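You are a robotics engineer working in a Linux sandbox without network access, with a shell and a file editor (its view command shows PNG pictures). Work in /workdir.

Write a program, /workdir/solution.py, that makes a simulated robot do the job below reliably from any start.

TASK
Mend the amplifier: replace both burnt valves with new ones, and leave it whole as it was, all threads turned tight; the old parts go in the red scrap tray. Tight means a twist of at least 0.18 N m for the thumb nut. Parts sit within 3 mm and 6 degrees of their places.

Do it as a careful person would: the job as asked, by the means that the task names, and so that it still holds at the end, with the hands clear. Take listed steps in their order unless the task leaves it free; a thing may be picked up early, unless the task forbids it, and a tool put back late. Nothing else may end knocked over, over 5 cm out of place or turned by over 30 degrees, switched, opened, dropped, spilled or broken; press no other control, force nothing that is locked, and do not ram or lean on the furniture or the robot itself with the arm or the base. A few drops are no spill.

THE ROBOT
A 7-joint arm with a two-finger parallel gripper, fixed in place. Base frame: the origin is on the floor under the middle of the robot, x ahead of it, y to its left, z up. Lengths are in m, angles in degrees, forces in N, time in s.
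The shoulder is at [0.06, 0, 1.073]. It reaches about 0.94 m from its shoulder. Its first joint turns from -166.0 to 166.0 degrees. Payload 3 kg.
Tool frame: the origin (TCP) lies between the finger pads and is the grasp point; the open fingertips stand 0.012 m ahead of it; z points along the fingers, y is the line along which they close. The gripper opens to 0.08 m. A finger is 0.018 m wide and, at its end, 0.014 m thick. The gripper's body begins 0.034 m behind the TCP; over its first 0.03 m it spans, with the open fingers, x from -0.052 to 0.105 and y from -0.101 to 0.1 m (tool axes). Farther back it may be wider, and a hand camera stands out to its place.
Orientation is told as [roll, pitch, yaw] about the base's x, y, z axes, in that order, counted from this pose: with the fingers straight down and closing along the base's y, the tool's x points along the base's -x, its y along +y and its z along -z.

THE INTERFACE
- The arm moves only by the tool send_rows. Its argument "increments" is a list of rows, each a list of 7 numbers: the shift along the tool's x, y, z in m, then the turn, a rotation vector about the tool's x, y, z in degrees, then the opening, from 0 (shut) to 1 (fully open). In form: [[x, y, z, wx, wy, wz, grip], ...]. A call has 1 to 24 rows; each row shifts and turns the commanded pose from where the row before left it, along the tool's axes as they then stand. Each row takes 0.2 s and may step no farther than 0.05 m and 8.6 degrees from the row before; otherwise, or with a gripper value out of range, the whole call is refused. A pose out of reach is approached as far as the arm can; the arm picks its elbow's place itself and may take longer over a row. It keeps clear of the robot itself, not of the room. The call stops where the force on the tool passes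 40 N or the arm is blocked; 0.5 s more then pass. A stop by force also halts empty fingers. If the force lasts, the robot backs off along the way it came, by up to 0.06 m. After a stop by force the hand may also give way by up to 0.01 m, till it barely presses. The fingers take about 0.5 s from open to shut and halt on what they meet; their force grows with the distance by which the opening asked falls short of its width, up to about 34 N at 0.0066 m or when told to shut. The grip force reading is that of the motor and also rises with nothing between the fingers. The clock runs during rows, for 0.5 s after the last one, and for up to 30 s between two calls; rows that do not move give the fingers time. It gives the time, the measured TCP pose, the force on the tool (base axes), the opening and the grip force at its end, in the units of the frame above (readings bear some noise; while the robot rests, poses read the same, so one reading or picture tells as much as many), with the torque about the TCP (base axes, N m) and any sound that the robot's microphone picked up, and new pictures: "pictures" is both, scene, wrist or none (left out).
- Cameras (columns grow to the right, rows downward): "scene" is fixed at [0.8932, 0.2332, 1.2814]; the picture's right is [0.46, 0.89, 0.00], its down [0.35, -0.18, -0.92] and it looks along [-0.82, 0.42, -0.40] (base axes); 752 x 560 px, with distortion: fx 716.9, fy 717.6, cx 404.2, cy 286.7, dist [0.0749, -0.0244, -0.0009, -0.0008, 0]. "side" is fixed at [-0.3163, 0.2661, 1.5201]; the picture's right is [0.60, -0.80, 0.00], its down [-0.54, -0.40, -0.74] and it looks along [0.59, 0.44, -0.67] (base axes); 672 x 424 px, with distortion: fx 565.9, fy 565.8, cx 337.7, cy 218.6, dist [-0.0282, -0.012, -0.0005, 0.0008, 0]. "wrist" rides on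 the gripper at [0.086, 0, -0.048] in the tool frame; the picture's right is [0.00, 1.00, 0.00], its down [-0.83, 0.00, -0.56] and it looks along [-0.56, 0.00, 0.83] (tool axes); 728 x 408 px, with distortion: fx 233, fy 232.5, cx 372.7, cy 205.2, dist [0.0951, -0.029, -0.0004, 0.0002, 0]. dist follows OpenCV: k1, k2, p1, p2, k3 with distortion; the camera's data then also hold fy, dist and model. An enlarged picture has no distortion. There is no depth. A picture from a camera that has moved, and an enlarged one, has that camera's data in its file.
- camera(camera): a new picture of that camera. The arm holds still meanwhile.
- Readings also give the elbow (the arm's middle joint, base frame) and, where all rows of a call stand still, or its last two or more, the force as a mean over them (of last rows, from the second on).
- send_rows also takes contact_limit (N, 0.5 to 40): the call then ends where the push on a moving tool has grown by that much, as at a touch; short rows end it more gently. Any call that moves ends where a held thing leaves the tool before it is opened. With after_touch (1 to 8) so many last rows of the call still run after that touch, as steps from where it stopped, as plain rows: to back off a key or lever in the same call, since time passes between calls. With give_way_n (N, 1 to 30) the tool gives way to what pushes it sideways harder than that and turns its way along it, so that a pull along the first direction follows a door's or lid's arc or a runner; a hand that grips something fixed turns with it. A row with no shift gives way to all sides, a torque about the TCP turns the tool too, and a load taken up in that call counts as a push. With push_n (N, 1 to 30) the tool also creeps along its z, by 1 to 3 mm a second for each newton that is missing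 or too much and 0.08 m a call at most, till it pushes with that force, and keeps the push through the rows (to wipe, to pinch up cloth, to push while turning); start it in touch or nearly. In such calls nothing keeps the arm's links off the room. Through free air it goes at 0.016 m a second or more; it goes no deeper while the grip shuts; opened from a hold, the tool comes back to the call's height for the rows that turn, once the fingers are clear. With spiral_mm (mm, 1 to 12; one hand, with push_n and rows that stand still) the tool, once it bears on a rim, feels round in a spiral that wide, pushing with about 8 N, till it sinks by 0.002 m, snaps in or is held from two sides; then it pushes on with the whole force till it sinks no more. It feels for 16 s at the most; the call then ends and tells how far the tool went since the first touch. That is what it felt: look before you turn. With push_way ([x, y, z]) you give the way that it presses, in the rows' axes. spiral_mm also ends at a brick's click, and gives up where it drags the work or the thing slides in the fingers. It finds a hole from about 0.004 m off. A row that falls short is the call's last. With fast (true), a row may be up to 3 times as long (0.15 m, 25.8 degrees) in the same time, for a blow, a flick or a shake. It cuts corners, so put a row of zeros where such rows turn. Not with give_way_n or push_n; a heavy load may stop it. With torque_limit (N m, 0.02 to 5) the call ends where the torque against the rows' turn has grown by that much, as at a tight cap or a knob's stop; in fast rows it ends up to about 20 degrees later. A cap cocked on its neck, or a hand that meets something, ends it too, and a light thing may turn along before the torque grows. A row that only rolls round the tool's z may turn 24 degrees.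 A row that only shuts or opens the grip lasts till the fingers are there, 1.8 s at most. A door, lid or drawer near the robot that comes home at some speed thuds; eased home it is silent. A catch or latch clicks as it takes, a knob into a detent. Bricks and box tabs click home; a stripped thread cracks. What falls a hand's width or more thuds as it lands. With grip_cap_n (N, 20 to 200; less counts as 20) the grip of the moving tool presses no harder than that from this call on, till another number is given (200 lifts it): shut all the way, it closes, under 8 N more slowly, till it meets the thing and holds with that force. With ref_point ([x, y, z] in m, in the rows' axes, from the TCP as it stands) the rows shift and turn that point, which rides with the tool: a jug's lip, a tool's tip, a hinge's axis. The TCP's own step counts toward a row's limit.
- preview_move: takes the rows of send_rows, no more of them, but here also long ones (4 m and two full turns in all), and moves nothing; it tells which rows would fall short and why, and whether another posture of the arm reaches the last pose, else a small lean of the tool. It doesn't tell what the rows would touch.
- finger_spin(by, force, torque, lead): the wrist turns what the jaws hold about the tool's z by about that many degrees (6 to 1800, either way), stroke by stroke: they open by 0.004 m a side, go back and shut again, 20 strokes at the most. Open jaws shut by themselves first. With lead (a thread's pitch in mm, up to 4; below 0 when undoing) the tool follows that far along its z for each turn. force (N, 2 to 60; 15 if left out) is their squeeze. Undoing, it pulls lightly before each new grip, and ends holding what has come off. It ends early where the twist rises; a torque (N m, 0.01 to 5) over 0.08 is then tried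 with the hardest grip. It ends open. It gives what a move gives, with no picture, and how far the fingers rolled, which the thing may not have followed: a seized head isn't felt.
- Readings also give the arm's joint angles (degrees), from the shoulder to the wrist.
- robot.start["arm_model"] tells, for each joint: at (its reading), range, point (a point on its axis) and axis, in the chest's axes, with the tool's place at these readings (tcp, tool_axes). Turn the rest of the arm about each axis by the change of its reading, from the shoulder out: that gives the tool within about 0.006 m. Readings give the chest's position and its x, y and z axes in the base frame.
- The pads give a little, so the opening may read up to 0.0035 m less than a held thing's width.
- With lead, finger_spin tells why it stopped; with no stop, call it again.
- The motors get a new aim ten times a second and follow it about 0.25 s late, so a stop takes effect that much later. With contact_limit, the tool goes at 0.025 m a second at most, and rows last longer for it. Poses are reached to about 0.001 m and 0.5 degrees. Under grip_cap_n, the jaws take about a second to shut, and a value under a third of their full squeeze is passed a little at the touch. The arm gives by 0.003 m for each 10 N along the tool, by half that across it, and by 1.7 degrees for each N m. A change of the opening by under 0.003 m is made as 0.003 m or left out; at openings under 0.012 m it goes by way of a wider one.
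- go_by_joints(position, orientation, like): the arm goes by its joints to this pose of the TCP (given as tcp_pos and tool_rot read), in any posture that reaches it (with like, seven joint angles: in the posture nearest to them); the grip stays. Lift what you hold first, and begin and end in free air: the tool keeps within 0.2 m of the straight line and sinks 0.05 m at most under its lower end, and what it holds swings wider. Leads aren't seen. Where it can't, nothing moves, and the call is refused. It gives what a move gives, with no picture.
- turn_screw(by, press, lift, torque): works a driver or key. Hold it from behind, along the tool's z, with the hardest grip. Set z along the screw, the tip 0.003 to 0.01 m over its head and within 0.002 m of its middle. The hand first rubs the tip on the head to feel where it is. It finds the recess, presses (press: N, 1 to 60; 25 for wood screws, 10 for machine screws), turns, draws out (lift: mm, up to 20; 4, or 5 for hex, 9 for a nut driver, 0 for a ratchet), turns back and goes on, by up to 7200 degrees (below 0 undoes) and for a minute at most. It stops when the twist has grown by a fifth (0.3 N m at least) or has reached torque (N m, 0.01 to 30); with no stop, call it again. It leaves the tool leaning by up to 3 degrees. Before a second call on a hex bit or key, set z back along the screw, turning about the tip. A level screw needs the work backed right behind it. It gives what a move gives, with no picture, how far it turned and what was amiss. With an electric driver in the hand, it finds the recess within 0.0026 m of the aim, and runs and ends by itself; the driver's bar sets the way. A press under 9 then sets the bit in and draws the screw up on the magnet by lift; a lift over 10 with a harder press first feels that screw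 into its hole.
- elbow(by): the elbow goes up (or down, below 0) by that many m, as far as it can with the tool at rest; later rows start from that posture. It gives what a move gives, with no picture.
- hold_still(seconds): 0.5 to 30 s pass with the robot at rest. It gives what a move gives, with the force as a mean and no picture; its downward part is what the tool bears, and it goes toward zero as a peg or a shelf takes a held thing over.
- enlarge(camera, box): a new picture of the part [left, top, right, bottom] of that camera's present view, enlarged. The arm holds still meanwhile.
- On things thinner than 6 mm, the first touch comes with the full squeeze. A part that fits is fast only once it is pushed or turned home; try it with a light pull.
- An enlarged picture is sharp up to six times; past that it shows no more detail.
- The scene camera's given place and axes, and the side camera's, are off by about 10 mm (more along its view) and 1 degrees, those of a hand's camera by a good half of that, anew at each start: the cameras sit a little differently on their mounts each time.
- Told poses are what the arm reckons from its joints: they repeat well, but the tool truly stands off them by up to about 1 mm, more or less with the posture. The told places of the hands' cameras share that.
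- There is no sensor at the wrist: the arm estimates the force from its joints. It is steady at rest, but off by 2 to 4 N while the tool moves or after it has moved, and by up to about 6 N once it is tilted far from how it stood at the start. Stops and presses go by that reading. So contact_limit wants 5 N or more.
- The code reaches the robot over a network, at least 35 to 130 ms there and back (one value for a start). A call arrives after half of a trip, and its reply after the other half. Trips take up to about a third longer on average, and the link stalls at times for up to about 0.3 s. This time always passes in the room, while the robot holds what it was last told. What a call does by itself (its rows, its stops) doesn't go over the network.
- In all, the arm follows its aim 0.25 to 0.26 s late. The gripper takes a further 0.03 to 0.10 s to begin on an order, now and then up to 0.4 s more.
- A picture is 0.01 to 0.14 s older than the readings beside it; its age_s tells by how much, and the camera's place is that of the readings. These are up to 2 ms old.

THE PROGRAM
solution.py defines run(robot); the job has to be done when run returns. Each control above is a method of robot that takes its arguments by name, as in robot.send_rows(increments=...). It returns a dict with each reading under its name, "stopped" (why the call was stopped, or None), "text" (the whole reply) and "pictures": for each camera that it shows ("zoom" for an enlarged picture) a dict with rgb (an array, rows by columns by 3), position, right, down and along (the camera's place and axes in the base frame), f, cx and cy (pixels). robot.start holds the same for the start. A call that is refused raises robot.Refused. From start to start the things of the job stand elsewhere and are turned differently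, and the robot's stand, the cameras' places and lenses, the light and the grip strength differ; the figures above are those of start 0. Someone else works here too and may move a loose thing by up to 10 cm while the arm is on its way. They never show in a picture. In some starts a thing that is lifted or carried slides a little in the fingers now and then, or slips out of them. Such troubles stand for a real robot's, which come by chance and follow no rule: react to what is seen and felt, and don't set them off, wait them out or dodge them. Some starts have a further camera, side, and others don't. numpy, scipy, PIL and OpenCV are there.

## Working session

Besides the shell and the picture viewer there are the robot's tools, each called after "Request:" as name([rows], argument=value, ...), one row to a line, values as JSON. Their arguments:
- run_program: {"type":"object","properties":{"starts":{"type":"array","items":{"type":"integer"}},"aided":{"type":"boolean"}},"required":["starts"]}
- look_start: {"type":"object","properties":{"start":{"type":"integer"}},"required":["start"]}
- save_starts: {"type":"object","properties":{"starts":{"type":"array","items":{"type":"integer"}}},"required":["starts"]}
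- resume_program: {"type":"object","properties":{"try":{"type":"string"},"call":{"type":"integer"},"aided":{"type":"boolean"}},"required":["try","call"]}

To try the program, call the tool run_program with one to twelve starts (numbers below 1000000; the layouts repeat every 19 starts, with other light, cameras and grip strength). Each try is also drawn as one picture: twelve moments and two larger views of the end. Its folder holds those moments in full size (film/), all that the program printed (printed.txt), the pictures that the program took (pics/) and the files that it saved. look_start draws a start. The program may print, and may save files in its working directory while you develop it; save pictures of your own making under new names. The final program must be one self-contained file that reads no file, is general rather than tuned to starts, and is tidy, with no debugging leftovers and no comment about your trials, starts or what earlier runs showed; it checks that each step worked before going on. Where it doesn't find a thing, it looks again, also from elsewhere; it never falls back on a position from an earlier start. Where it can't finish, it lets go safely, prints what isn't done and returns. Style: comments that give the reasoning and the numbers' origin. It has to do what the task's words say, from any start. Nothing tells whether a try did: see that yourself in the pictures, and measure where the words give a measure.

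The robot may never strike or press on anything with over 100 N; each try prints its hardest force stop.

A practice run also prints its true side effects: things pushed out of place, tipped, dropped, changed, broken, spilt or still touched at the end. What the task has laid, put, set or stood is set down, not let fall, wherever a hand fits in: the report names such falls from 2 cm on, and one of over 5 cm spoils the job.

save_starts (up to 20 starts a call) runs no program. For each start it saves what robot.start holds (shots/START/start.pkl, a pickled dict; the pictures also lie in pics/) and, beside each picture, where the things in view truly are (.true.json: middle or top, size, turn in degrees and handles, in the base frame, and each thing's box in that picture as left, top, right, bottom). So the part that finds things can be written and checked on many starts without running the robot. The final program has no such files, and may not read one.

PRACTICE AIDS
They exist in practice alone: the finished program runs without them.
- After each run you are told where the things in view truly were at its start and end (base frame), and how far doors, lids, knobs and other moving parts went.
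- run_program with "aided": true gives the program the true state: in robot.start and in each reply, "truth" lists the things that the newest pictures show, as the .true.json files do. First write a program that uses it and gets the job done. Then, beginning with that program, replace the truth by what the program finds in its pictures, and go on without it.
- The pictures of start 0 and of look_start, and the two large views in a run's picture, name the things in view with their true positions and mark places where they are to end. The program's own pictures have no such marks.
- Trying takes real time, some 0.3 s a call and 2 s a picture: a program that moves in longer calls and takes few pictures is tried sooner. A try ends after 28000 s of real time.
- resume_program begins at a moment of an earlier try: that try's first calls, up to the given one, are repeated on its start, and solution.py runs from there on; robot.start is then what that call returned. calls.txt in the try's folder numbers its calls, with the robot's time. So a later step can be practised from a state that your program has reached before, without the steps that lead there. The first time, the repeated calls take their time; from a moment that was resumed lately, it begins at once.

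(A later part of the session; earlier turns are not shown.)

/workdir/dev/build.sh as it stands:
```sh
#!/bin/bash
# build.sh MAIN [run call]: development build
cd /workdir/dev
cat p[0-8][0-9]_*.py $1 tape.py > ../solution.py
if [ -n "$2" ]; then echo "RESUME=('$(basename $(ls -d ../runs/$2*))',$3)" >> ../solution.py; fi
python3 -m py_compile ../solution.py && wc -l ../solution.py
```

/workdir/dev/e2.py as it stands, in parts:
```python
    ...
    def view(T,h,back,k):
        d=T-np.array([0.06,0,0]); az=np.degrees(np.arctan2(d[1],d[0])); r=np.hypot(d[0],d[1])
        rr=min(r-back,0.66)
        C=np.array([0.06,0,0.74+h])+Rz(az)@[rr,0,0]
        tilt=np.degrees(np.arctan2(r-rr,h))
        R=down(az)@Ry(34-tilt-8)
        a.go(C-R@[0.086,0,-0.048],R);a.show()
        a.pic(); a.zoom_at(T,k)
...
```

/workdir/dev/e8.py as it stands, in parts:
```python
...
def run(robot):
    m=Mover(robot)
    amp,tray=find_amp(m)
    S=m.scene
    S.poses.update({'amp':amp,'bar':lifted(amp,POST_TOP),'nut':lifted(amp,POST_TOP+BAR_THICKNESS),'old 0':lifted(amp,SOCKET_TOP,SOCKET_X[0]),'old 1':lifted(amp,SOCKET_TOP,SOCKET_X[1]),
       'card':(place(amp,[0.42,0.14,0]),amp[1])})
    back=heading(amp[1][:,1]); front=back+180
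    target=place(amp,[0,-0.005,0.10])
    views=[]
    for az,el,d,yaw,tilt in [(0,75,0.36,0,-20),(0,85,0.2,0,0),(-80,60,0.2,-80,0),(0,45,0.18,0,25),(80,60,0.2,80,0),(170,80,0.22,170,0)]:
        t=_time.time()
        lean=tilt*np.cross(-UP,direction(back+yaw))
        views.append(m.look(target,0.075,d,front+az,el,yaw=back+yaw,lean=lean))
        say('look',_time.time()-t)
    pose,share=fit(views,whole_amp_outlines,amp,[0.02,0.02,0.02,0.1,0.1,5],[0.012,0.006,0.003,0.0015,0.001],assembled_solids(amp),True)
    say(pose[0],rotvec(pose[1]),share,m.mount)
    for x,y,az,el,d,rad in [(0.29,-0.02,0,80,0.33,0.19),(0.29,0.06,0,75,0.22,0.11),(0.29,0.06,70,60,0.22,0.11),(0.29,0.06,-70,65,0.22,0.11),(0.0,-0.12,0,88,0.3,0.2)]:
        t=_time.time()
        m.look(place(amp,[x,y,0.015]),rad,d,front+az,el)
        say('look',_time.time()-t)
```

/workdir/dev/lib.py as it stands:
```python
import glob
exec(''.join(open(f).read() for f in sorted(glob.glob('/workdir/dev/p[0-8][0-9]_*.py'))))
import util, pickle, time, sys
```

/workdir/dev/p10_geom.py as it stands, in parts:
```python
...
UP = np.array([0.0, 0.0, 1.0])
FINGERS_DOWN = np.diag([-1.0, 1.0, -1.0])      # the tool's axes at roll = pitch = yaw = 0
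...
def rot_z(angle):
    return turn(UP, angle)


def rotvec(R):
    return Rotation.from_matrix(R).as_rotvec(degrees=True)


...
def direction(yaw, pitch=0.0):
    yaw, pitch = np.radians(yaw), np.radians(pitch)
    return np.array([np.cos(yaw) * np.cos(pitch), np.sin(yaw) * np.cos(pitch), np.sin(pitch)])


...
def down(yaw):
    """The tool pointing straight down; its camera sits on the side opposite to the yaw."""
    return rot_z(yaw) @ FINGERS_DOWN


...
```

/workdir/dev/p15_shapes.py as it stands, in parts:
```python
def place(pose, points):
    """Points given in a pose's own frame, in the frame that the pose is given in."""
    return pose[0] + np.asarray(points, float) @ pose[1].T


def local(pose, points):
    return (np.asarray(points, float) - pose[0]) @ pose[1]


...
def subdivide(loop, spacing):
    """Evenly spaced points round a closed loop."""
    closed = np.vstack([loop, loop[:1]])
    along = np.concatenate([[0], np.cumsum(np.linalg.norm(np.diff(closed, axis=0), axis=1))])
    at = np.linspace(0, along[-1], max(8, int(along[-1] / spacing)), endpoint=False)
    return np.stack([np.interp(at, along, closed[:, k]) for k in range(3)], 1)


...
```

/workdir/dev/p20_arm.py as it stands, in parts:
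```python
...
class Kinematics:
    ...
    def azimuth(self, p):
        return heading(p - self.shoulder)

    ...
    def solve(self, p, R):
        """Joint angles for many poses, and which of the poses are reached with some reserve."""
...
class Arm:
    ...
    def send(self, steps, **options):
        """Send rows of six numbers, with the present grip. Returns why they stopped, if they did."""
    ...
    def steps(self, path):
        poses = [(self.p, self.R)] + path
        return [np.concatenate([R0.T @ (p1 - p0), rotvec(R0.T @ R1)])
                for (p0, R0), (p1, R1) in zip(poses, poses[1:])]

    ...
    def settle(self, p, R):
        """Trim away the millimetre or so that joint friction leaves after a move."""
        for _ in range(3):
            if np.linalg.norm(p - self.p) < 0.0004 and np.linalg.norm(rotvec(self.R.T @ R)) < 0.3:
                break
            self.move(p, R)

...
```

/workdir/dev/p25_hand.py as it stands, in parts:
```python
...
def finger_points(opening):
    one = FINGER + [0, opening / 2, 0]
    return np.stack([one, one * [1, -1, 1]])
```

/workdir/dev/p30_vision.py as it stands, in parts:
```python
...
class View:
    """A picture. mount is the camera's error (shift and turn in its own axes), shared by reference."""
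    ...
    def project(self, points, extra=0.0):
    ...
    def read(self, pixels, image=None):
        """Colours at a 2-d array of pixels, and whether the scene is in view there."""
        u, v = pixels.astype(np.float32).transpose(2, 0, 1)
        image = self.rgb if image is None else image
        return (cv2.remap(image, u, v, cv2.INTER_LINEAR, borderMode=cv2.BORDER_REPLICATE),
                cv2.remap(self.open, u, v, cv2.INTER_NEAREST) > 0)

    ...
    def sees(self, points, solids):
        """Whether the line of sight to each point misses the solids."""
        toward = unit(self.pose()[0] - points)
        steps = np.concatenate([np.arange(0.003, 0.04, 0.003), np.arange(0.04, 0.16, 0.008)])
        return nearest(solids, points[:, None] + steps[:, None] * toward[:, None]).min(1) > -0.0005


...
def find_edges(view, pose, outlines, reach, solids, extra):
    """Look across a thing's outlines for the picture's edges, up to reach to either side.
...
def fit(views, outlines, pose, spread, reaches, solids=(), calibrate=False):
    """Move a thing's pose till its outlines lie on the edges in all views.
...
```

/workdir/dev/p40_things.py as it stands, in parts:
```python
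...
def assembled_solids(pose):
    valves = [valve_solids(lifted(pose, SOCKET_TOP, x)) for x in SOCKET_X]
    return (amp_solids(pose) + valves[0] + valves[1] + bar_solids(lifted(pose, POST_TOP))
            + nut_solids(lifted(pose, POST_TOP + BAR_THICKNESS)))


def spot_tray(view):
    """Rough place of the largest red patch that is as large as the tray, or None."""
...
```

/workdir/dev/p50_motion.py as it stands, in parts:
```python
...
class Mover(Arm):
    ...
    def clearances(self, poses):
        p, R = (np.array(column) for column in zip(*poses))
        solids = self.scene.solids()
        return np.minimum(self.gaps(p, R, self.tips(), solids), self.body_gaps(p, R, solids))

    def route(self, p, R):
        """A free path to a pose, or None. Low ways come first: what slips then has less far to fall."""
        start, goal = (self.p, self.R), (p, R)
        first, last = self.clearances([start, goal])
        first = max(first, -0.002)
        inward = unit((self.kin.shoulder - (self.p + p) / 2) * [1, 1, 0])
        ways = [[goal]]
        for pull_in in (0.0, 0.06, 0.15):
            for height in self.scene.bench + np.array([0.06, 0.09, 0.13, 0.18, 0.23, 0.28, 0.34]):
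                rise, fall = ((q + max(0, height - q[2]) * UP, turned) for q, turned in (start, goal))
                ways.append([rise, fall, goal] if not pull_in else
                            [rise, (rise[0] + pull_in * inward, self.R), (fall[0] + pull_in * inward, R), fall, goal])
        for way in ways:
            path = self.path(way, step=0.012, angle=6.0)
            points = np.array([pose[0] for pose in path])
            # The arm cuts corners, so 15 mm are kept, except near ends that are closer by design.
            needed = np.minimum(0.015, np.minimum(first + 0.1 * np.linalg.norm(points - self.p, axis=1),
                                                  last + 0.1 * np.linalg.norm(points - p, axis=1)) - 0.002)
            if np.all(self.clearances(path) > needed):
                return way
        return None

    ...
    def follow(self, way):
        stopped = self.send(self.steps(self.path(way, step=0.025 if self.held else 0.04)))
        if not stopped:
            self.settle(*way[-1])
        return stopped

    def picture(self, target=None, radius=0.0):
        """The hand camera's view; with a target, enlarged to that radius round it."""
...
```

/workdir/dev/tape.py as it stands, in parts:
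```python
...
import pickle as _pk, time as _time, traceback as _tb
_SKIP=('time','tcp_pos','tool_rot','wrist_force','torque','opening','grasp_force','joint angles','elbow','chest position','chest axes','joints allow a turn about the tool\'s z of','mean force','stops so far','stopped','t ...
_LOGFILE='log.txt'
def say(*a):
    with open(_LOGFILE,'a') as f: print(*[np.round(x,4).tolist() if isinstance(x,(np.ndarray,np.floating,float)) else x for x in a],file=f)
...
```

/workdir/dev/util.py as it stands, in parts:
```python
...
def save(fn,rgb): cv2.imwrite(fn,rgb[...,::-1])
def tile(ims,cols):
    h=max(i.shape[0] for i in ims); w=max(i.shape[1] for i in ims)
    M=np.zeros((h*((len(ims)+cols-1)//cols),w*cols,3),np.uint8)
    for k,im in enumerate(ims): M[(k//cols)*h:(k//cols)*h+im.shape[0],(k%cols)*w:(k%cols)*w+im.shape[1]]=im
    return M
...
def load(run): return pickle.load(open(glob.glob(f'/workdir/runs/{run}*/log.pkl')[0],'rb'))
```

Request:
run_program(starts=[19,32], aided=true)

```text
start 19: the program ran to its end; ended at 0 s after 0 calls; force stops 0; side effects: none; picture: runs/011_start19/film.png
truly, at the start (base frame, m): retainer bar middle [0.06, 0.685, 0.874], turned 0.0 degrees; power valve middle [0.316, 0.687, 0.755], turned 76.0 degrees; power valve middle [0.37, 0.802, 0.755], turned 82.0 degrees; thumb nut middle [0.06, 0.685, 0.885], turned 0.0 degrees; burnt valve middle [0.022, 0.685, 0.829], turned 0.0 degrees; burnt valve middle [0.098, 0.685, 0.829], turned 0.0 degrees; red scrap tray top [0.327, 0.574, 0.744], turned 173.0 degrees
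truly, at the end (base frame, m): retainer bar middle [0.06, 0.685, 0.874], turned 0.0 degrees; power valve middle [0.316, 0.687, 0.755], turned 76.0 degrees; power valve middle [0.37, 0.802, 0.755], turned 82.0 degrees; thumb nut middle [0.06, 0.685, 0.885], turned 0.0 degrees; burnt valve middle [0.022, 0.685, 0.829], turned 0.0 degrees; burnt valve middle [0.098, 0.685, 0.829], turned 0.0 degrees; red scrap tray top [0.327, 0.574, 0.744], turned 173.0 degrees
Traceback (most recent call last):
  File "solution.py", line 957, in run
    try: _run(TAPE)
         ~~~~^^^^^^
  File "solution.py", line 893, in run
    amp,tray=find_amp(m)
             ~~~~~~~~^^^
  File "solution.py", line 886, in find_amp
    m.travel(p,down(az))
    ~~~~~~~~^^^^^^^^^^^^
  File "solution.py", line 806, in travel
    raise GiveUp("there is no free way for the arm")
<run_path>.GiveUp: there is no free way for the arm

start 32: the program ran to its end; ended at 65 s after 58 calls; force stops 0; side effects: none; picture: runs/011_start32/film.png
truly, at the start (base frame, m): retainer bar middle [0.315, 0.513, 0.874], turned -45.0 degrees; power valve middle [0.623, 0.362, 0.761], turned -2.0 degrees; power valve middle [0.505, 0.333, 0.755], turned 36.0 degrees; thumb nut middle [0.315, 0.513, 0.885], turned -45.0 degrees; burnt valve middle [0.288, 0.54, 0.829], turned -45.0 degrees; burnt valve middle [0.342, 0.486, 0.829], turned -45.0 degrees; red scrap tray top [0.426, 0.249, 0.744], turned 138.0 degrees; switch washer middle [0.523, 0.093, 0.756], turned -45.0 degrees; switch nut middle [0.56, 0.057, 0.758], turned -45.0 degrees; scrap tray middle [0.426, 0.249, 0.756], turned -42.0 degrees; small pickup ring middle [0.592, 0.097, 0.757], turned 45.0 degrees; switch tip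 middle [0.591, 0.025, 0.756], turned -45.0 degrees
truly, at the end (base frame, m): retainer bar middle [0.315, 0.513, 0.874], turned -45.0 degrees; power valve middle [0.623, 0.362, 0.761], turned -2.0 degrees; power valve middle [0.505, 0.333, 0.755], turned 36.0 degrees; thumb nut middle [0.315, 0.513, 0.885], turned -45.0 degrees; burnt valve middle [0.288, 0.54, 0.829], turned -45.0 degrees; burnt valve middle [0.342, 0.486, 0.829], turned -45.0 degrees; red scrap tray top [0.426, 0.249, 0.744], turned 138.0 degrees; amplifier chassis middle [0.339, 0.537, 0.815], turned -45.0 degrees; scrap tray middle [0.426, 0.249, 0.756], turned -42.0 degrees
```

```bash
cd /workdir/dev; cut -c1-200 ../runs/011_start32/log.txt | head -80; cat > t3.py <<'E'
from lib import *
s=pickle.load(open('../shots/0/start.pkl','rb'))
class R: start=s
m=Mover(R)
print(m.kin.low,m.kin.high,m.kin.at,m.q)
print(m.kin.points,m.kin.axes)
q,ok=m.kin.solve(m.p,m.R); print(q,ok)
az=80;p=m.kin.shoulder*[1,1,0]+0.45*direction(az)+1.15*UP
print(m.kin.solve(p,down(az)), m.clearances([(p,down(az)),(m.p,m.R)]))
path=m.path([(p,down(az))],0.012,6); print(m.clearances(path))
print([spot_tray(View(s['pictures'][c])) for c in ('scene','side')])
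E
python3 t3.py
```

```text
#1 send_r 7r t2 [0.3359, 0.3553, 1.1507] [0, 0, 52] F [0, 1, 0] o 0.0799 0 q [33, -21, 17, 128, 6, 72, -5] 
#2 send_r 1r t3 [0.3376, 0.3544, 1.1499] [0, 0, 52] F [2, 0, 2] o 0.0799 0 q [33, -21, 17, 128, 6, 72, -5] 
#3 send_r 1r t4 [0.3366, 0.3538, 1.1498] [0, 0, 52] F [2, 0, 1] o 0.0799 0 q [33, -21, 17, 128, 6, 72, -5] 
#4 send_r 1r t4 [0.3371, 0.3553, 1.1498] [0, 0, 52] F [1, 0, 1] o 0.0799 0 q [33, -21, 17, 128, 6, 72, -5] 
#5 camera wrist
#6 send_r 4r t7 [0.2906, 0.4828, 1.1144] [-1, 20, 45] F [1, 0, -1] o 0.0799 0 q [38, 10, 27, 98, 2, 92, 20] 
#7 send_r 1r t8 [0.2918, 0.4831, 1.1142] [-1, 20, 45] F [2, 0, 0] o 0.0799 0 q [38, 10, 27, 99, 2, 92, 20] 
#8 send_r 1r t9 [0.2907, 0.4825, 1.113] [-1, 20, 45] F [2, 0, 0] o 0.0799 0 q [38, 10, 27, 99, 2, 92, 20] 
#9 send_r 1r t9 [0.2907, 0.4834, 1.114] [-2, 20, 45] F [1, 0, 0] o 0.0799 0 q [38, 10, 27, 98, 1, 92, 20] 
#10 enlarge wrist [293, 159, 467, 256]
look 4.2704
#11 send_r 5r t11 [0.349, 0.5423, 0.9719] [-5, 14, 45] F [1, 1, 1] o 0.0799 0 q [42, 28, 24, 95, -11, 75, 24] 
#12 send_r 1r t12 [0.3497, 0.5415, 0.9726] [-5, 14, 44] F [1, 0, 1] o 0.0799 0 q [42, 27, 24, 96, -11, 74, 24] 
#13 send_r 1r t13 [0.3497, 0.5411, 0.9722] [-5, 14, 44] F [1, 0, 1] o 0.0799 0 q [42, 28, 24, 95, -11, 75, 24] 
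#14 send_r 1r t13 [0.3492, 0.542, 0.9721] [-5, 14, 44] F [1, 0, 1] o 0.0799 0 q [42, 28, 24, 95, -11, 75, 24] 
#15 enlarge wrist [227, 47, 561, 233]
look 3.752
#16 send_r 13r t17 [0.2962, 0.516, 0.9654] [0, 0, -30] F [1, 1, 0] o 0.0799 0 q [48, 11, 17, 122, -4, 48, 99] 
#17 send_r 1r t18 [0.2958, 0.5172, 0.9659] [0, 0, -30] F [1, 1, 0] o 0.0799 0 q [48, 11, 17, 121, -4, 48, 99] 
#18 send_r 1r t18 [0.2965, 0.5163, 0.9658] [0, 0, -30] F [0, 1, 1] o 0.0799 0 q [48, 11, 17, 122, -4, 48, 98] 
#19 send_r 1r t19 [0.2959, 0.5173, 0.966] [0, 0, -30] F [-1, 1, 1] o 0.0799 0 q [48, 11, 17, 121, -4, 48, 99] 
#20 enlarge wrist [209, 98, 525, 275]
look 4.5117
#21 send_r 14r t23 [0.2896, 0.4822, 0.9607] [2, -25, 45] F [1, 0, 1] o 0.0799 0 q [44, 1, 18, 144, -30, 12, 45] 
#22 send_r 1r t23 [0.2917, 0.4825, 0.9602] [1, -25, 45] F [1, 0, 1] o 0.0799 0 q [44, 1, 18, 143, -31, 13, 46] 
#23 send_r 1r t24 [0.2902, 0.4824, 0.9613] [1, -25, 45] F [2, 0, 0] o 0.0799 0 q [44, 1, 18, 144, -31, 13, 46] 
#24 send_r 1r t25 [0.2904, 0.4826, 0.9603] [2, -25, 44] F [2, 0, 0] o 0.0799 0 q [44, 1, 18, 144, -29, 12, 44] 
#25 enlarge wrist [191, 41, 558, 247]
look 4.5766
#26 send_r 16r t29 [0.3072, 0.4903, 0.9657] [0, 0, 135] F [0, 1, 1] o 0.0799 0 q [38, 8, 25, 126, -5, 47, -68] 
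#27 send_r 1r t30 [0.3072, 0.4902, 0.9659] [0, 0, 135] F [0, 0, 1] o 0.0799 0 q [38, 8, 25, 126, -5, 47, -68] 
#28 send_r 1r t30 [0.3072, 0.4901, 0.9656] [0, 0, 135] F [0, 0, 2] o 0.0799 0 q [38, 9, 25, 125, -5, 47, -68] 
#29 enlarge wrist [198, 97, 515, 275]
look 4.3918
#30 send_r 13r t34 [0.2744, 0.5116, 1.0013] [0, 0, -135] F [1, 2, 0] o 0.0799 0 q [34, 7, 34, 122, -5, 52, -154] 
#31 send_r 1r t34 [0.2731, 0.5121, 1.0003] [0, 0, -135] F [2, 1, 0] o 0.0799 0 q [34, 7, 34, 122, -5, 52, -154] 
#32 send_r 1r t35 [0.2736, 0.5109, 1.0003] [0, 0, -135] F [0, 1, 0] o 0.0799 0 q [34, 7, 34, 122, -5, 52, -154] 
#33 send_r 1r t36 [0.2729, 0.512, 1.0015] [0, 0, -135] F [0, 0, 0] o 0.0799 0 q [34, 7, 34, 122, -5, 52, -154] 
#34 enlarge wrist [249, 48, 554, 219]
look 4.9141
[0.315, 0.5151, 0.744] [0.1799, -0.1241, -45.6244] 0.6399000287055969 [-0.0012, 0.0046, -0.0011, 0.3928, -0.1015, 0.4889]
#35 send_r 24r t43 [0.4943, 0.3332, 1.01] [7, 11, 66] F [1, 0, 1] o 0.0799 0 q [24, 11, 14, 111, -2, 71, -26] 
#36 send_r 3r t44 [0.5219, 0.3118, 1.0101] [3, 15, 45] F [2, 0, 1] o 0.0799 0 q [24, 14, 11, 107, -2, 74, -9] 
#37 send_r 1r t45 [0.5229, 0.312, 1.0128] [3, 15, 45] F [2, 0, 0] o 0.0799 0 q [24, 14, 11, 107, -2, 74, -9] 
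#38 send_r 1r t45 [0.5221, 0.3115, 1.0117] [3, 15, 45] F [2, 0, 1] o 0.0799 0 q [24, 14, 11, 107, -2, 74, -9] 
#39 send_r 1r t46 [0.5221, 0.3116, 1.0128] [3, 15, 45] F [2, 0, 1] o 0.0799 0 q [24, 14, 11, 107, -2, 74, -9] 
#40 enlarge wrist [114, 22, 612, 301]
look 7.7625
#41 send_r 4r t48 [0.549, 0.3827, 0.91] [0, 0, 45] F [1, 0, 1] o 0.0799 0 q [30, 24, 8, 111, -5, 45, -4] 
#42 send_r 1r t48 [0.5489, 0.3825, 0.9085] [0, 0, 45] F [1, 0, 1] o 0.0799 0 q [30, 24, 8, 111, -5, 45, -4] 
#43 send_r 1r t49 [0.5491, 0.3816, 0.9096] [0, 0, 45] F [1, 0, 0] o 0.0799 0 q [30, 24, 8, 111, -4, 45, -4] 
#44 send_r 1r t50 [0.5488, 0.3826, 0.9096] [0, 0, 45] F [1, 0, 1] o 0.0799 0 q [30, 24, 8, 111, -5, 45, -4] 
#45 enlarge wrist [122, 26, 561, 272]
look 3.6499
#46 send_r 9r t52 [0.5955, 0.3477, 0.8975] [0, 0, 105] F [1, 0, 1] o 0.0799 0 q [18, 29, 17, 107, -12, 46, -65] 
#47 send_r 1r t53 [0.5939, 0.3483, 0.8978] [0, 0, 105] F [2, 0, 1] o 0.0799 0 q [17, 28, 17, 107, -11, 46, -65] 
#48 send_r 1r t54 [0.5961, 0.3481, 0.8979] [0, 0, 105] F [2, 1, 1] o 0.0799 0 q [17, 29, 17, 107, -11, 46, -65] 
#49 send_r 1r t55 [0.5941, 0.3485, 0.8982] [0, 0, 105] F [1, 1, 1] o 0.0799 0 q [18, 28, 17, 107, -12, 46, -64] 
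#50 enlarge wrist [188, 60, 616, 300]
look 4.2246
#51 send_r 15r t59 [0.5665, 0.3959, 0.9073] [0, 0, 0] F [2, -1, 0] o 0.0799 0 q [37, 27, 1, 106, 0, 47, 38] 
#52 send_r 1r t59 [0.5656, 0.3956, 0.9071] [0, 0, 0] F [1, 1, 1] o 0.0799 0 q [37, 27, 1, 106, -1, 47, 39] 
#53 enlarge wrist [114, 31, 553, 277]
look 3.8645
#54 send_r 11r t63 [0.169, 0.4105, 1.0529] [0, 0, 0] F [1, 0, 1] o 0.0799 0 q [57, -21, 17, 143, 7, 58, 69] 
#55 send_r 1r t63 [0.1696, 0.413, 1.0527] [0, 0, 0] F [1, -1, 1] o 0.0799 0 q [57, -20, 17, 142, 7, 58, 69] 
#56 send_r 1r t64 [0.1694, 0.4129, 1.0527] [0, 0, 0] F [1, 0, 1] o 0.0799 0 q [57, -21, 17, 143, 7, 57, 70] 
#57 send_r 1r t65 [0.1702, 0.4117, 1.0526] [0, 0, 0] F [1, 0, 1] o 0.0799 0 q [57, -20, 17, 142, 7, 58, 69] 
#58 enlarge wrist [148, 23, 614, 284]
look 4.6374
[-164.  -99. -164.    6. -164.  -33. -209.] [164.  99. 164. 174. 164. 179. 119.] [ 36.76 -17.47   1.2  132.69   0.4   64.8   37.74] [ 36.8 -17.5   1.2 132.7   0.4  64.8  37.7]
[[ 6.0000000e-02 -2.2400000e-04  1.0730000e+00]
 [ 6.0000000e-02 -2.2400000e-04  1.0730000e+00]
 [-1.6022720e-02 -5.6993600e-02  1.3744000e+00]
 [ 4.5996680e-02 -8.5184000e-03  1.3992000e+00]
 [ 3.4829048e-01  2.2586072e-01  1.3102000e+00]
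 [ 3.4829048e-01  2.2586072e-01  1.3102000e+00]
 [ 4.1791200e-01  2.7963288e-01  1.2031000e+00]] [[ 0.00000000e+00  0.00000000e+00  1.00000000e+00]
 [-5.98078276e-01  8.01437693e-01  0.00000000e+00]
 [-2.40659165e-01 -1.79594271e-01  9.53849603e-01]
 [-6.13896546e-01  7.89361349e-01 -6.30012506e-03]
 [ 7.15700048e-01  5.53297262e-01 -4.26187261e-01]
 [-6.11600588e-01  7.91166684e-01  0.00000000e+00]
 [-4.00119950e-04 -2.99839963e-04 -9.99999875e-01]]
[[ 3.80562696e+01 -1.74880000e+01  1.34902560e-03  1.32717964e+02
   1.66618717e-03  6.47644548e+01  3.80283110e+01]] [ True]
(array([[ 8.00319429e+01, -1.96414597e+01,  1.67596872e-03,
         1.27803530e+02,  1.97927679e-03,  7.18323472e+01,
         4.21566705e-03]]), array([ True])) [0.398  0.3511]
[0.352775 0.35445  0.356125 0.3578   0.359475 0.36115  0.362825 0.3645
 0.366175 0.36785  0.369525 0.3712   0.372875 0.37455  0.376225 0.3779
 0.379575 0.38125  0.382925 0.3846   0.386275 0.38795  0.389625 0.3913
 0.392975 0.39465  0.396325 0.398   ]
[array([0.35473114, 0.56167198, 0.756     ]), array([0.32343121, 0.57204853, 0.756     ])]
```

```bash
cd /workdir/dev; cat >> lib.py <<'E'
def read_tape(path):
    import pickle
    out=[]
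    with open(glob.glob(f'/workdir/runs/{path}*/tape.pkl')[0],'rb') as f:
        while True:
            try: out.append(pickle.load(f))
            except EOFError: return out
def tool_pose(r): return np.array(r['tcp_pos']),Rotation.from_euler('xyz',r['tool_rot'],degrees=True).as_matrix()@FINGERS_DOWN
def tape_views(tape,mount):
    out={}
    for n,(name,k,r) in enumerate(tape):
        if n and 'tcp_pos' in r and name not in('camera','enlarge'): last=r
        if name in('camera','enlarge'):
            pic=list(r['pictures'].values())[0]
            out[n]=View(pic,mount,list(place(tool_pose(last),finger_points(last['opening']))))
    return out
def tape_truth(tape):
    out={}
    for name,k,r in tape:
        for t in r.get('truth') or []:
            out.setdefault(t['name'],[])
            if not any(u.get('centre')==t.get('centre') for u in out[t['name']]): out[t['name']].append({k:v for k,v in t.items() if k!='box'})
    return out
def overlay(view,pose,outlines,solids=(),reach=None,scale=1,im=None):
    if im is None:
        im=view.picture['rgb'].copy(); im[view.open==0]=im[view.open==0]//2+[0,0,60]
        im=cv2.resize(im,None,fx=scale,fy=scale,interpolation=cv2.INTER_CUBIC)
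    for loop,*_ in outlines(local(pose,view.pose()[0])):
        pts=place(pose,subdivide(loop,0.002)); pts=pts[view.sees(pts,solids)]
        for u,v in (view.project(pts)+0.5)*scale-0.5:
            if 0<=u<im.shape[1]-1 and 0<=v<im.shape[0]-1: im[int(round(v)),int(round(u))]=(0,255,255)
    if reach:
        p,n,e,w=find_edges(view,pose,outlines,reach,solids,0.0)
        for (u,v),ww in zip((e+0.5)*scale-0.5,w):
            if ww>0.2 and 0<=u<im.shape[1]-1 and 0<=v<im.shape[0]-1: im[int(round(v)),int(round(u))]=(0,255,0)
    return im
E
cat > t3.py <<'E'
from lib import *
tape=read_tape('011_start19'); s=tape[0][2]
class R: start=s
m=Mover(R); print(m.p,m.q,m.kin.solve(m.p,m.R))
trays=[spot_tray(View(p)) for n,p in s['pictures'].items() if n!='wrist'];print(trays)
az=m.kin.azimuth(trays[0])+15;p=m.kin.shoulder*[1,1,0]+0.45*direction(az)+1.15*UP
path=m.path([(p,down(az))],0.012,6); print(m.clearances(path))
E
python3 t3.py
cat > t4.py <<'E'
from lib import *
tape=read_tape('011_start32'); mount=np.zeros(6); V=tape_views(tape,mount); T=tape_truth(tape)
amp=(np.array([0.315,0.513,0.74]),rot_z(-45))
views=[V[n] for n in (10,15,20,25,29,34)]
pose,share=fit(views,whole_amp_outlines,amp,[0.02,0.02,0.02,0.1,0.1,5],[0.012,0.006,0.003,0.0015,0.001],assembled_solids(amp),True)
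print(pose[0],rotvec(pose[1]),share,mount)
util.save('/workdir/pics/a.png',util.tile([overlay(v,pose,whole_amp_outlines,assembled_solids(pose)) for v in views],2))
E
python3 t4.py
```

```text
[-0.2032  0.356   1.1188] [ 55.7 -43.2  57.4 130.4  35.9  79.   96.5] (array([[ 89.51482177, -24.28514536,  32.84562873, 132.5006304 ,
         13.84333324,  68.82927802, 111.        ]]), array([False]))
[array([0.35073333, 0.57075883, 0.756     ]), array([0.33154533, 0.57845601, 0.756     ])]
[      -inf       -inf       -inf 0.37082581 0.37183226 0.37283871
 0.37384516 0.37485161 0.37585806 0.37686452 0.37787097 0.37887742
 0.37988387 0.38089032 0.38189677 0.38290323 0.38390968 0.38491613
 0.38592258 0.38692903 0.38793548 0.38894194 0.38994839 0.39095484
 0.39196129 0.39296774 0.39397419 0.39498065 0.3959871  0.39699355
 0.398     ]
[0.31456789 0.51498806 0.74379132] [  0.10218804  -0.09067682 -45.73082506] 0.5706305 [-0.00077876  0.00488039 -0.0013818   0.46478714 -0.09189073  0.5836739 ]
```

View /workdir/pics/a.png

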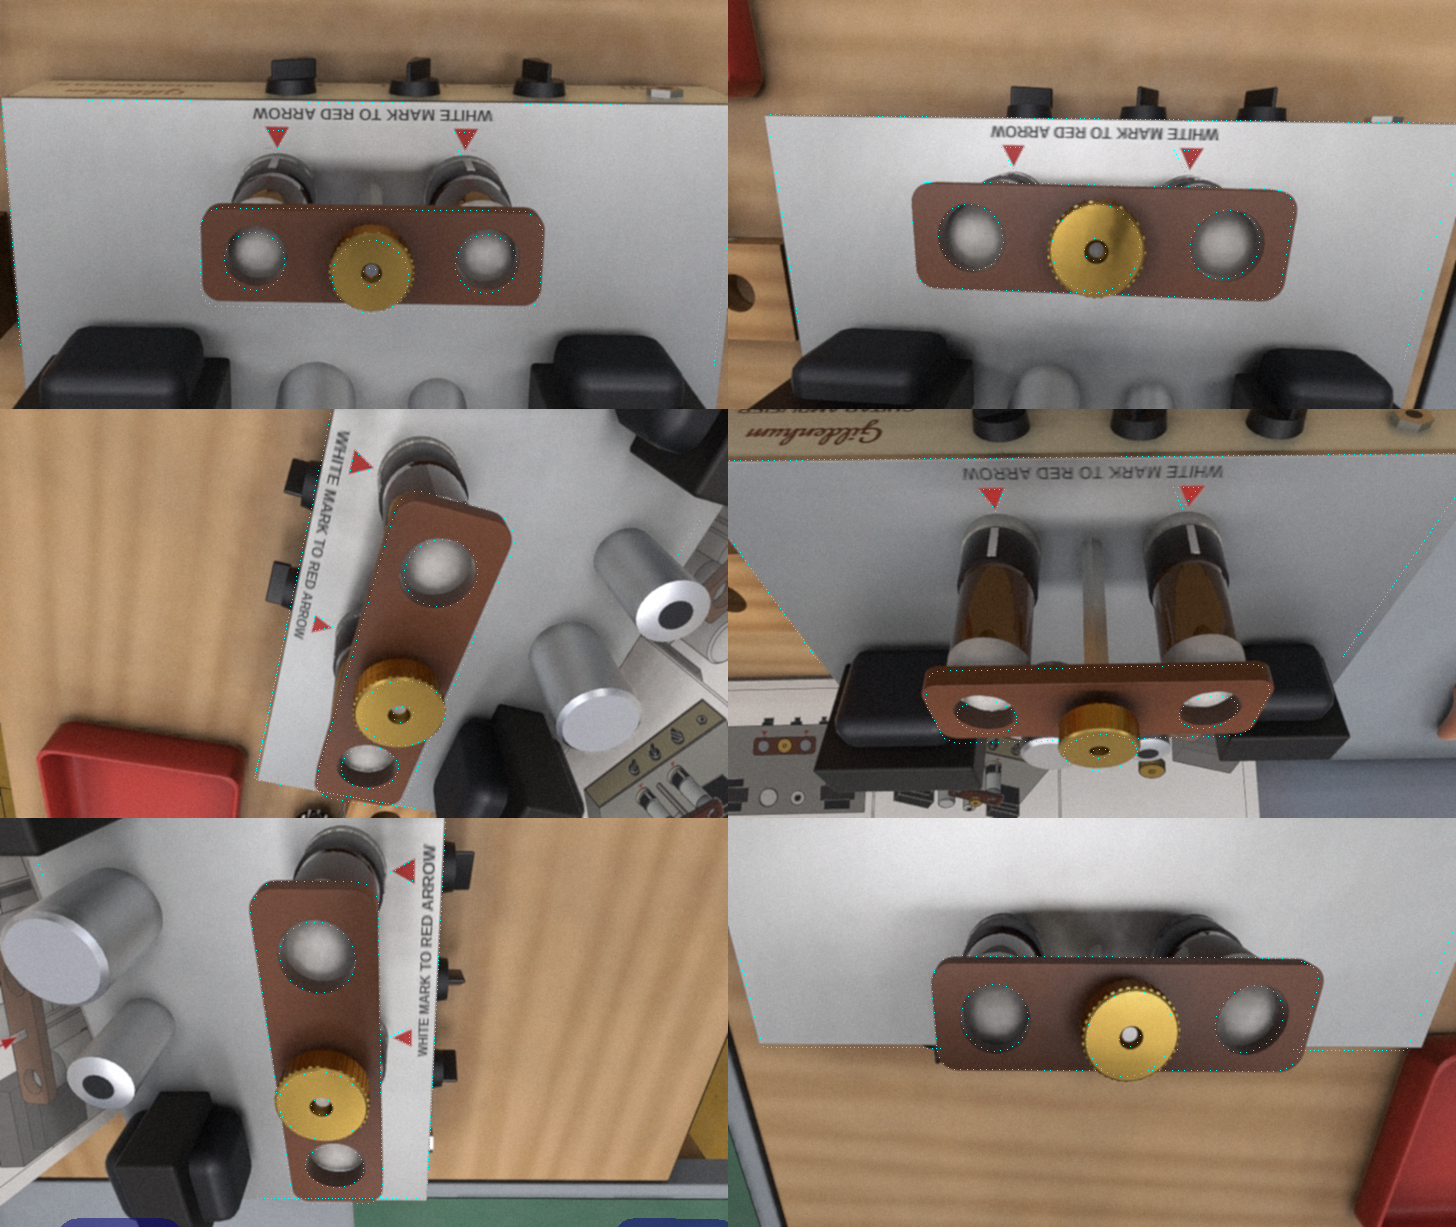

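```bash
cd /workdir/dev; python3 - <<'E'
s=open('p50_motion.py').read()
s=s.replace("""            if np.all(self.clearances(path) > needed):
                return way
""","""            free = self.clearances(path)
            # The arm may be standing closer to a joint's stop than new poses are allowed to.
            leaving = np.cumsum(np.isfinite(free)) == 0
            if np.all((free > needed) | (leaving & (np.arange(len(path)) < 6))) and np.isfinite(free[-1]):
                return way
""")
s=s.replace("""        stopped = self.send(self.steps(self.path(way, step=0.025 if self.held else 0.04)))
        if not stopped:
            self.settle(*way[-1])
        return stopped
""","""        return self.send(self.steps(self.path(way, step=0.025 if self.held else 0.04)))
""")
open('p50_motion.py','w').write(s)
s=open('e8.py').read()
s=s.replace("        t=_time.time()\n","").replace("        say('look',_time.time()-t)\n","")
open('e8.py','w').write(s)
E
./build.sh e8.py
```

```text
955 ../solution.py
```

Request:
run_program(starts=[19,20,21,22,23,24,26,31,33,37], aided=true)

```text
start 19: the program ran to its end; ended at 19 s after 24 calls; force stops 0; side effects: none; picture: runs/012_start19/film.png
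truly, at the start (base frame, m): retainer bar middle [0.06, 0.685, 0.874], turned 0.0 degrees; power valve middle [0.316, 0.687, 0.755], turned 76.0 degrees; power valve middle [0.37, 0.802, 0.755], turned 82.0 degrees; thumb nut middle [0.06, 0.685, 0.885], turned 0.0 degrees; burnt valve middle [0.022, 0.685, 0.829], turned 0.0 degrees; burnt valve middle [0.098, 0.685, 0.829], turned 0.0 degrees; red scrap tray top [0.327, 0.574, 0.744], turned 173.0 degrees
truly, at the end (base frame, m): retainer bar middle [0.06, 0.685, 0.874], turned 0.0 degrees; power valve middle [0.316, 0.687, 0.755], turned 76.0 degrees; power valve middle [0.37, 0.802, 0.755], turned 82.0 degrees; thumb nut middle [0.06, 0.685, 0.885], turned 0.0 degrees; burnt valve middle [0.022, 0.685, 0.829], turned 0.0 degrees; burnt valve middle [0.098, 0.685, 0.829], turned 0.0 degrees; red scrap tray top [0.327, 0.574, 0.744], turned 173.0 degrees; amplifier chassis middle [0.06, 0.72, 0.815], turned 0.0 degrees

start 20: the program ran to its end; ended at 44 s after 25 calls; force stops 0; side effects: none; picture: runs/012_start20/film.png
truly, at the start (base frame, m): retainer bar middle [0.562, 0.477, 0.874], turned -45.0 degrees; power valve middle [0.88, 0.284, 0.755], turned 129.0 degrees; power valve middle [0.796, 0.255, 0.755], turned 36.0 degrees; thumb nut middle [0.562, 0.477, 0.885], turned -45.0 degrees; burnt valve middle [0.535, 0.504, 0.829], turned -45.0 degrees; burnt valve middle [0.589, 0.45, 0.829], turned -45.0 degrees; red scrap tray top [0.693, 0.179, 0.744], turned 140.0 degrees
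truly, at the end (base frame, m): retainer bar middle [0.562, 0.477, 0.874], turned -45.0 degrees; power valve middle [0.88, 0.284, 0.755], turned 129.0 degrees; power valve middle [0.796, 0.255, 0.755], turned 36.0 degrees; thumb nut middle [0.562, 0.477, 0.885], turned -45.0 degrees; burnt valve middle [0.535, 0.504, 0.829], turned -45.0 degrees; burnt valve middle [0.589, 0.45, 0.829], turned -45.0 degrees; red scrap tray top [0.693, 0.179, 0.744], turned 140.0 degrees; amplifier chassis middle [0.587, 0.502, 0.815], turned -45.0 degrees

start 21: the program ran to its end; ended at 40 s after 24 calls; force stops 0; side effects: none; picture: runs/012_start21/film.png
truly, at the start (base frame, m): retainer bar middle [0.785, 0.09, 0.874], turned -90.0 degrees; power valve middle [0.881, -0.281, 0.755], turned 75.0 degrees; power valve middle [0.786, -0.24, 0.755], turned -10.0 degrees; thumb nut middle [0.785, 0.09, 0.885], turned -90.0 degrees; burnt valve middle [0.785, 0.128, 0.829], turned -90.0 degrees; burnt valve middle [0.785, 0.052, 0.829], turned -90.0 degrees; red scrap tray top [0.683, -0.225, 0.744], turned 94.0 degrees
truly, at the end (base frame, m): retainer bar middle [0.785, 0.09, 0.874], turned -90.0 degrees; power valve middle [0.881, -0.281, 0.755], turned 75.0 degrees; power valve middle [0.786, -0.24, 0.755], turned -10.0 degrees; thumb nut middle [0.785, 0.09, 0.885], turned -90.0 degrees; burnt valve middle [0.785, 0.128, 0.829], turned -90.0 degrees; burnt valve middle [0.785, 0.052, 0.829], turned -90.0 degrees; red scrap tray top [0.683, -0.225, 0.744], turned 94.0 degrees; amplifier chassis middle [0.82, 0.09, 0.815], turned -90.0 degrees

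start 22: the program ran to its end; ended at 41 s after 25 calls; force stops 0; side effects: none; picture: runs/012_start22/film.png
truly, at the start (base frame, m): retainer bar middle [0.456, 0.442, 0.874], turned -45.0 degrees; power valve middle [0.66, 0.26, 0.756], turned 34.0 degrees; power valve middle [0.758, 0.252, 0.755], turned 114.0 degrees; thumb nut middle [0.456, 0.442, 0.885], turned -45.0 degrees; burnt valve middle [0.429, 0.469, 0.829], turned -45.0 degrees; burnt valve middle [0.483, 0.415, 0.829], turned -45.0 degrees; red scrap tray top [0.571, 0.171, 0.744], turned 119.0 degrees
truly, at the end (base frame, m): retainer bar middle [0.456, 0.442, 0.874], turned -45.0 degrees; power valve middle [0.66, 0.26, 0.756], turned 34.0 degrees; power valve middle [0.758, 0.252, 0.755], turned 114.0 degrees; thumb nut middle [0.456, 0.442, 0.885], turned -45.0 degrees; burnt valve middle [0.429, 0.469, 0.829], turned -45.0 degrees; burnt valve middle [0.483, 0.415, 0.829], turned -45.0 degrees; red scrap tray top [0.571, 0.171, 0.744], turned 119.0 degrees; amplifier chassis middle [0.481, 0.467, 0.815], turned -45.0 degrees; scrap tray middle [0.571, 0.171, 0.756], turned -61.0 degrees

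start 23: the program ran to its end; ended at 41 s after 24 calls; force stops 0; side effects: none; picture: runs/012_start23/film.png
truly, at the start (base frame, m): retainer bar middle [0.527, 0.513, 0.874], turned -45.0 degrees; power valve middle [0.433, 0.475, 0.755], turned 170.0 degrees; power valve middle [0.83, 0.349, 0.755], turned -147.0 degrees; thumb nut middle [0.527, 0.513, 0.885], turned -45.0 degrees; burnt valve middle [0.5, 0.54, 0.829], turned -45.0 degrees; burnt valve middle [0.554, 0.486, 0.829], turned -45.0 degrees; red scrap tray top [0.628, 0.25, 0.744], turned 141.0 degrees
truly, at the end (base frame, m): retainer bar middle [0.527, 0.513, 0.874], turned -45.0 degrees; power valve middle [0.433, 0.475, 0.755], turned 170.0 degrees; power valve middle [0.83, 0.349, 0.755], turned -147.0 degrees; thumb nut middle [0.527, 0.513, 0.885], turned -45.0 degrees; burnt valve middle [0.5, 0.54, 0.829], turned -45.0 degrees; burnt valve middle [0.554, 0.486, 0.829], turned -45.0 degrees; red scrap tray top [0.628, 0.25, 0.744], turned 141.0 degrees; amplifier chassis middle [0.551, 0.537, 0.815], turned -45.0 degrees; scrap tray middle [0.628, 0.25, 0.756], turned -39.0 degrees

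start 24: the program ran to its end; ended at 41 s after 25 calls; force stops 0; side effects: none; picture: runs/012_start24/film.png
truly, at the start (base frame, m): retainer bar middle [0.103, 0.654, 0.874], turned -45.0 degrees; power valve middle [0.431, 0.473, 0.755], turned -153.0 degrees; power valve middle [0.38, 0.535, 0.755], turned -4.0 degrees; thumb nut middle [0.103, 0.654, 0.885], turned -45.0 degrees; burnt valve middle [0.076, 0.681, 0.829], turned -45.0 degrees; burnt valve middle [0.129, 0.627, 0.829], turned -45.0 degrees; red scrap tray top [0.217, 0.366, 0.744], turned 140.0 degrees; scrap tray middle [0.217, 0.366, 0.756], turned -40.0 degrees; valve holder middle [0.327, 0.498, 0.752], turned -45.0 degrees; switch washer middle [0.311, 0.235, 0.756], turned -45.0 degrees; large pickup ring middle [0.428, 0.286, 0.757], turned 45.0 degrees; small pickup ring middle [0.38, 0.238, 0.757], turned 45.0 degrees; bridge pickup middle [0.477, 0.336, 0.761], turned 45.0 degrees; switch nut middle [0.348, 0.198, 0.758], turned -45.0 degrees; parts board middle [0.436, 0.295, 0.749], turned -45.0 degrees; neck pickup middle [0.523, 0.381, 0.761], turned 45.0 degrees
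truly, at the end (base frame, m): retainer bar middle [0.103, 0.654, 0.874], turned -45.0 degrees; power valve middle [0.431, 0.473, 0.755], turned -153.0 degrees; power valve middle [0.38, 0.535, 0.755], turned -4.0 degrees; thumb nut middle [0.103, 0.654, 0.885], turned -45.0 degrees; burnt valve middle [0.076, 0.681, 0.829], turned -45.0 degrees; burnt valve middle [0.129, 0.627, 0.829], turned -45.0 degrees; red scrap tray top [0.217, 0.366, 0.744], turned 140.0 degrees; amplifier chassis middle [0.127, 0.679, 0.815], turned -45.0 degrees; scrap tray middle [0.217, 0.366, 0.756], turned -40.0 degrees

start 26: the program ran to its end; ended at 41 s after 25 calls; force stops 0; side effects: none; picture: runs/012_start26/film.png
truly, at the start (base frame, m): retainer bar middle [0.315, 0.513, 0.874], turned -45.0 degrees; power valve middle [0.588, 0.299, 0.755], turned -63.0 degrees; power valve middle [0.555, 0.354, 0.793], turned -71.0 degrees; thumb nut middle [0.315, 0.513, 0.885], turned -45.0 degrees; burnt valve middle [0.288, 0.54, 0.829], turned -45.0 degrees; burnt valve middle [0.342, 0.486, 0.829], turned -45.0 degrees; red scrap tray top [0.44, 0.238, 0.744], turned 141.0 degrees; scrap tray middle [0.44, 0.238, 0.756], turned -39.0 degrees; switch washer middle [0.523, 0.093, 0.756], turned -45.0 degrees; valve holder middle [0.544, 0.386, 0.752], turned -71.0 degrees; switch nut middle [0.56, 0.057, 0.758], turned -45.0 degrees; amplifier chassis middle [0.339, 0.537, 0.815], turned -45.0 degrees; small pickup ring middle [0.592, 0.097, 0.757], turned 45.0 degrees
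truly, at the end (base frame, m): retainer bar middle [0.315, 0.513, 0.874], turned -45.0 degrees; power valve middle [0.588, 0.299, 0.755], turned -63.0 degrees; power valve middle [0.555, 0.354, 0.793], turned -71.0 degrees; thumb nut middle [0.315, 0.513, 0.885], turned -45.0 degrees; burnt valve middle [0.288, 0.54, 0.829], turned -45.0 degrees; burnt valve middle [0.342, 0.486, 0.829], turned -45.0 degrees; red scrap tray top [0.44, 0.238, 0.744], turned 141.0 degrees; amplifier chassis middle [0.339, 0.537, 0.815], turned -45.0 degrees; scrap tray middle [0.44, 0.238, 0.756], turned -39.0 degrees

start 31: the program ran to its end; ended at 39 s after 24 calls; force stops 0; side effects: none; picture: runs/012_start31/film.png
truly, at the start (base frame, m): retainer bar middle [0.492, 0.407, 0.874], turned -45.0 degrees; power valve middle [0.742, 0.295, 0.755], turned -146.0 degrees; power valve middle [0.762, 0.17, 0.756], turned 77.0 degrees; thumb nut middle [0.491, 0.407, 0.885], turned -45.0 degrees; burnt valve middle [0.465, 0.433, 0.829], turned -45.0 degrees; burnt valve middle [0.518, 0.38, 0.829], turned -45.0 degrees; red scrap tray top [0.608, 0.115, 0.744], turned 142.0 degrees; amplifier chassis middle [0.516, 0.431, 0.815], turned -45.0 degrees
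truly, at the end (base frame, m): retainer bar middle [0.492, 0.407, 0.874], turned -45.0 degrees; power valve middle [0.742, 0.295, 0.755], turned -146.0 degrees; power valve middle [0.762, 0.17, 0.756], turned 77.0 degrees; thumb nut middle [0.491, 0.407, 0.885], turned -45.0 degrees; burnt valve middle [0.465, 0.433, 0.829], turned -45.0 degrees; burnt valve middle [0.518, 0.38, 0.829], turned -45.0 degrees; red scrap tray top [0.608, 0.115, 0.744], turned 142.0 degrees; amplifier chassis middle [0.516, 0.431, 0.815], turned -45.0 degrees; scrap tray middle [0.608, 0.115, 0.756], turned -38.0 degrees

start 33: the program ran to its end; ended at 41 s after 25 calls; force stops 0; side effects: none; picture: runs/012_start33/film.png
truly, at the start (base frame, m): retainer bar middle [0.492, 0.548, 0.874], turned -45.0 degrees; power valve middle [0.69, 0.366, 0.755], turned 26.0 degrees; power valve middle [0.791, 0.442, 0.756], turned 43.0 degrees; thumb nut middle [0.491, 0.548, 0.885], turned -45.0 degrees; burnt valve middle [0.465, 0.575, 0.829], turned -45.0 degrees; burnt valve middle [0.518, 0.521, 0.829], turned -45.0 degrees; red scrap tray top [0.617, 0.292, 0.744], turned 133.0 degrees; scrap tray middle [0.617, 0.292, 0.756], turned -47.0 degrees
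truly, at the end (base frame, m): retainer bar middle [0.492, 0.548, 0.874], turned -45.0 degrees; power valve middle [0.69, 0.366, 0.755], turned 26.0 degrees; power valve middle [0.791, 0.442, 0.756], turned 43.0 degrees; thumb nut middle [0.491, 0.548, 0.885], turned -45.0 degrees; burnt valve middle [0.465, 0.575, 0.829], turned -45.0 degrees; burnt valve middle [0.518, 0.521, 0.829], turned -45.0 degrees; red scrap tray top [0.617, 0.292, 0.744], turned 133.0 degrees; amplifier chassis middle [0.516, 0.573, 0.815], turned -45.0 degrees; scrap tray middle [0.617, 0.292, 0.756], turned -47.0 degrees

start 37: the program ran to its end; ended at 44 s after 25 calls; force stops 0; side effects: none; picture: runs/012_start37/film.png
truly, at the start (base frame, m): retainer bar middle [0.562, 0.548, 0.874], turned -45.0 degrees; power valve middle [0.819, 0.386, 0.756], turned -159.0 degrees; power valve middle [0.546, 0.44, 0.755], turned -64.0 degrees; thumb nut middle [0.562, 0.548, 0.885], turned -45.0 degrees; burnt valve middle [0.535, 0.575, 0.829], turned -45.0 degrees; burnt valve middle [0.589, 0.521, 0.829], turned -45.0 degrees; red scrap tray top [0.704, 0.261, 0.744], turned 138.0 degrees
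truly, at the end (base frame, m): retainer bar middle [0.562, 0.548, 0.874], turned -45.0 degrees; power valve middle [0.819, 0.386, 0.756], turned -159.0 degrees; power valve middle [0.546, 0.44, 0.755], turned -64.0 degrees; thumb nut middle [0.562, 0.548, 0.885], turned -45.0 degrees; burnt valve middle [0.535, 0.575, 0.829], turned -45.0 degrees; burnt valve middle [0.589, 0.521, 0.829], turned -45.0 degrees; red scrap tray top [0.704, 0.261, 0.744], turned 138.0 degrees; amplifier chassis middle [0.587, 0.573, 0.815], turned -45.0 degrees; leaflet middle [0.801, 0.631, 0.882], turned -43.0 degrees
```

```bash
cd /workdir/dev; cat > t4.py <<'E'
from lib import *
for run in sorted(glob.glob('/workdir/runs/012*'))+['/workdir/runs/011_start32']:
    run=run.split('/')[-1]
    tape=read_tape(run); mount=np.zeros(6); V=tape_views(tape,mount); T=tape_truth(tape)
    b=T['retainer bar'][0]; true=(np.array(b['centre'])-0.134*UP,rot_z(b['yaw']))
    views=list(V.values())[1:7]
    amp=(true[0]+[0.004,-0.005,0],rot_z(b['yaw']+2))
    t=time.time()
    pose,share=fit(views,whole_amp_outlines,amp,[0.02,0.02,0.02,0.1,0.1,5],[0.012,0.006,0.003,0.0015,0.001],assembled_solids(amp),True)
    print(run,np.round(1000*local(true,pose[0]),1),np.round(rotvec(true[1].T@pose[1]),2),round(share,2),np.round(mount[:3]*1000,1),np.round(mount[3:],2),round(time.time()-t,1),tape[0][2]['pictures']['wrist']['f'])
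E
python3 t4.py
```

```text
012_start19 [ 7.1  3.7 -9.3] [0.   0.   2.55] 0.33 [-0.1  0.5 -0.3] [ 0.03 -0.12  0.01] 1.1 233.0
012_start20 [1.7 2.1 3.6] [ 0.05  0.03 -0.28] 0.5 [ 2.3  3.9 -5.3] [-0.86 -0.15  0.16] 1.0 233.0
012_start21 [0.8 1.2 2.3] [0.26 0.11 0.21] 0.62 [-4.2  3.4 -7. ] [ 0.34 -0.19 -0.25] 1.1 233.0
012_start22 [ 0.8 -1.4  4.3] [ 0.15  0.02 -0.63] 0.63 [ -4.3   3.8 -12.7] [ 0.25  0.1  -0.21] 1.0 233.0
012_start23 [-0.7  0.3  2.9] [ 0.22  0.11 -0.93] 0.62 [-3.9  2.5 -6.3] [0.44 0.56 0.83] 1.0 233.0
012_start24 [1.  1.8 4.2] [ 0.15 -0.1  -0.74] 0.6 [ 0.   8.9 -3.3] [0.69 0.45 1.05] 1.0 233.0
012_start26 [0.8 0.3 1.8] [ 0.21 -0.01 -0.8 ] 0.64 [2.6 2.1 1.3] [1.23 0.78 0.6 ] 1.1 233.0
012_start31 [0.4 0.7 1.6] [ 0.24 -0.02 -0.63] 0.64 [-1.2  1.6 -0.4] [1.18 0.34 0.87] 1.1 233.0
012_start33 [-1.1  1.6  3.3] [ 0.22 -0.06 -0.73] 0.59 [-3.9  8.9 -2.8] [0.12 0.27 0.86] 1.0 233.0
012_start37 [ 0.1 -0.4 -0.3] [0.2  0.05 1.37] 0.6 [ -4.4   7.5 -13.6] [ 1.57 -0.07 -1.18] 1.0 233.0
011_start32 [1.3 1.6 1.5] [ 0.18 -0.06 -0.55] 0.58 [ 1.1  3.  -2.8] [-0.01 -0.49  0.28] 1.0 233.0
```

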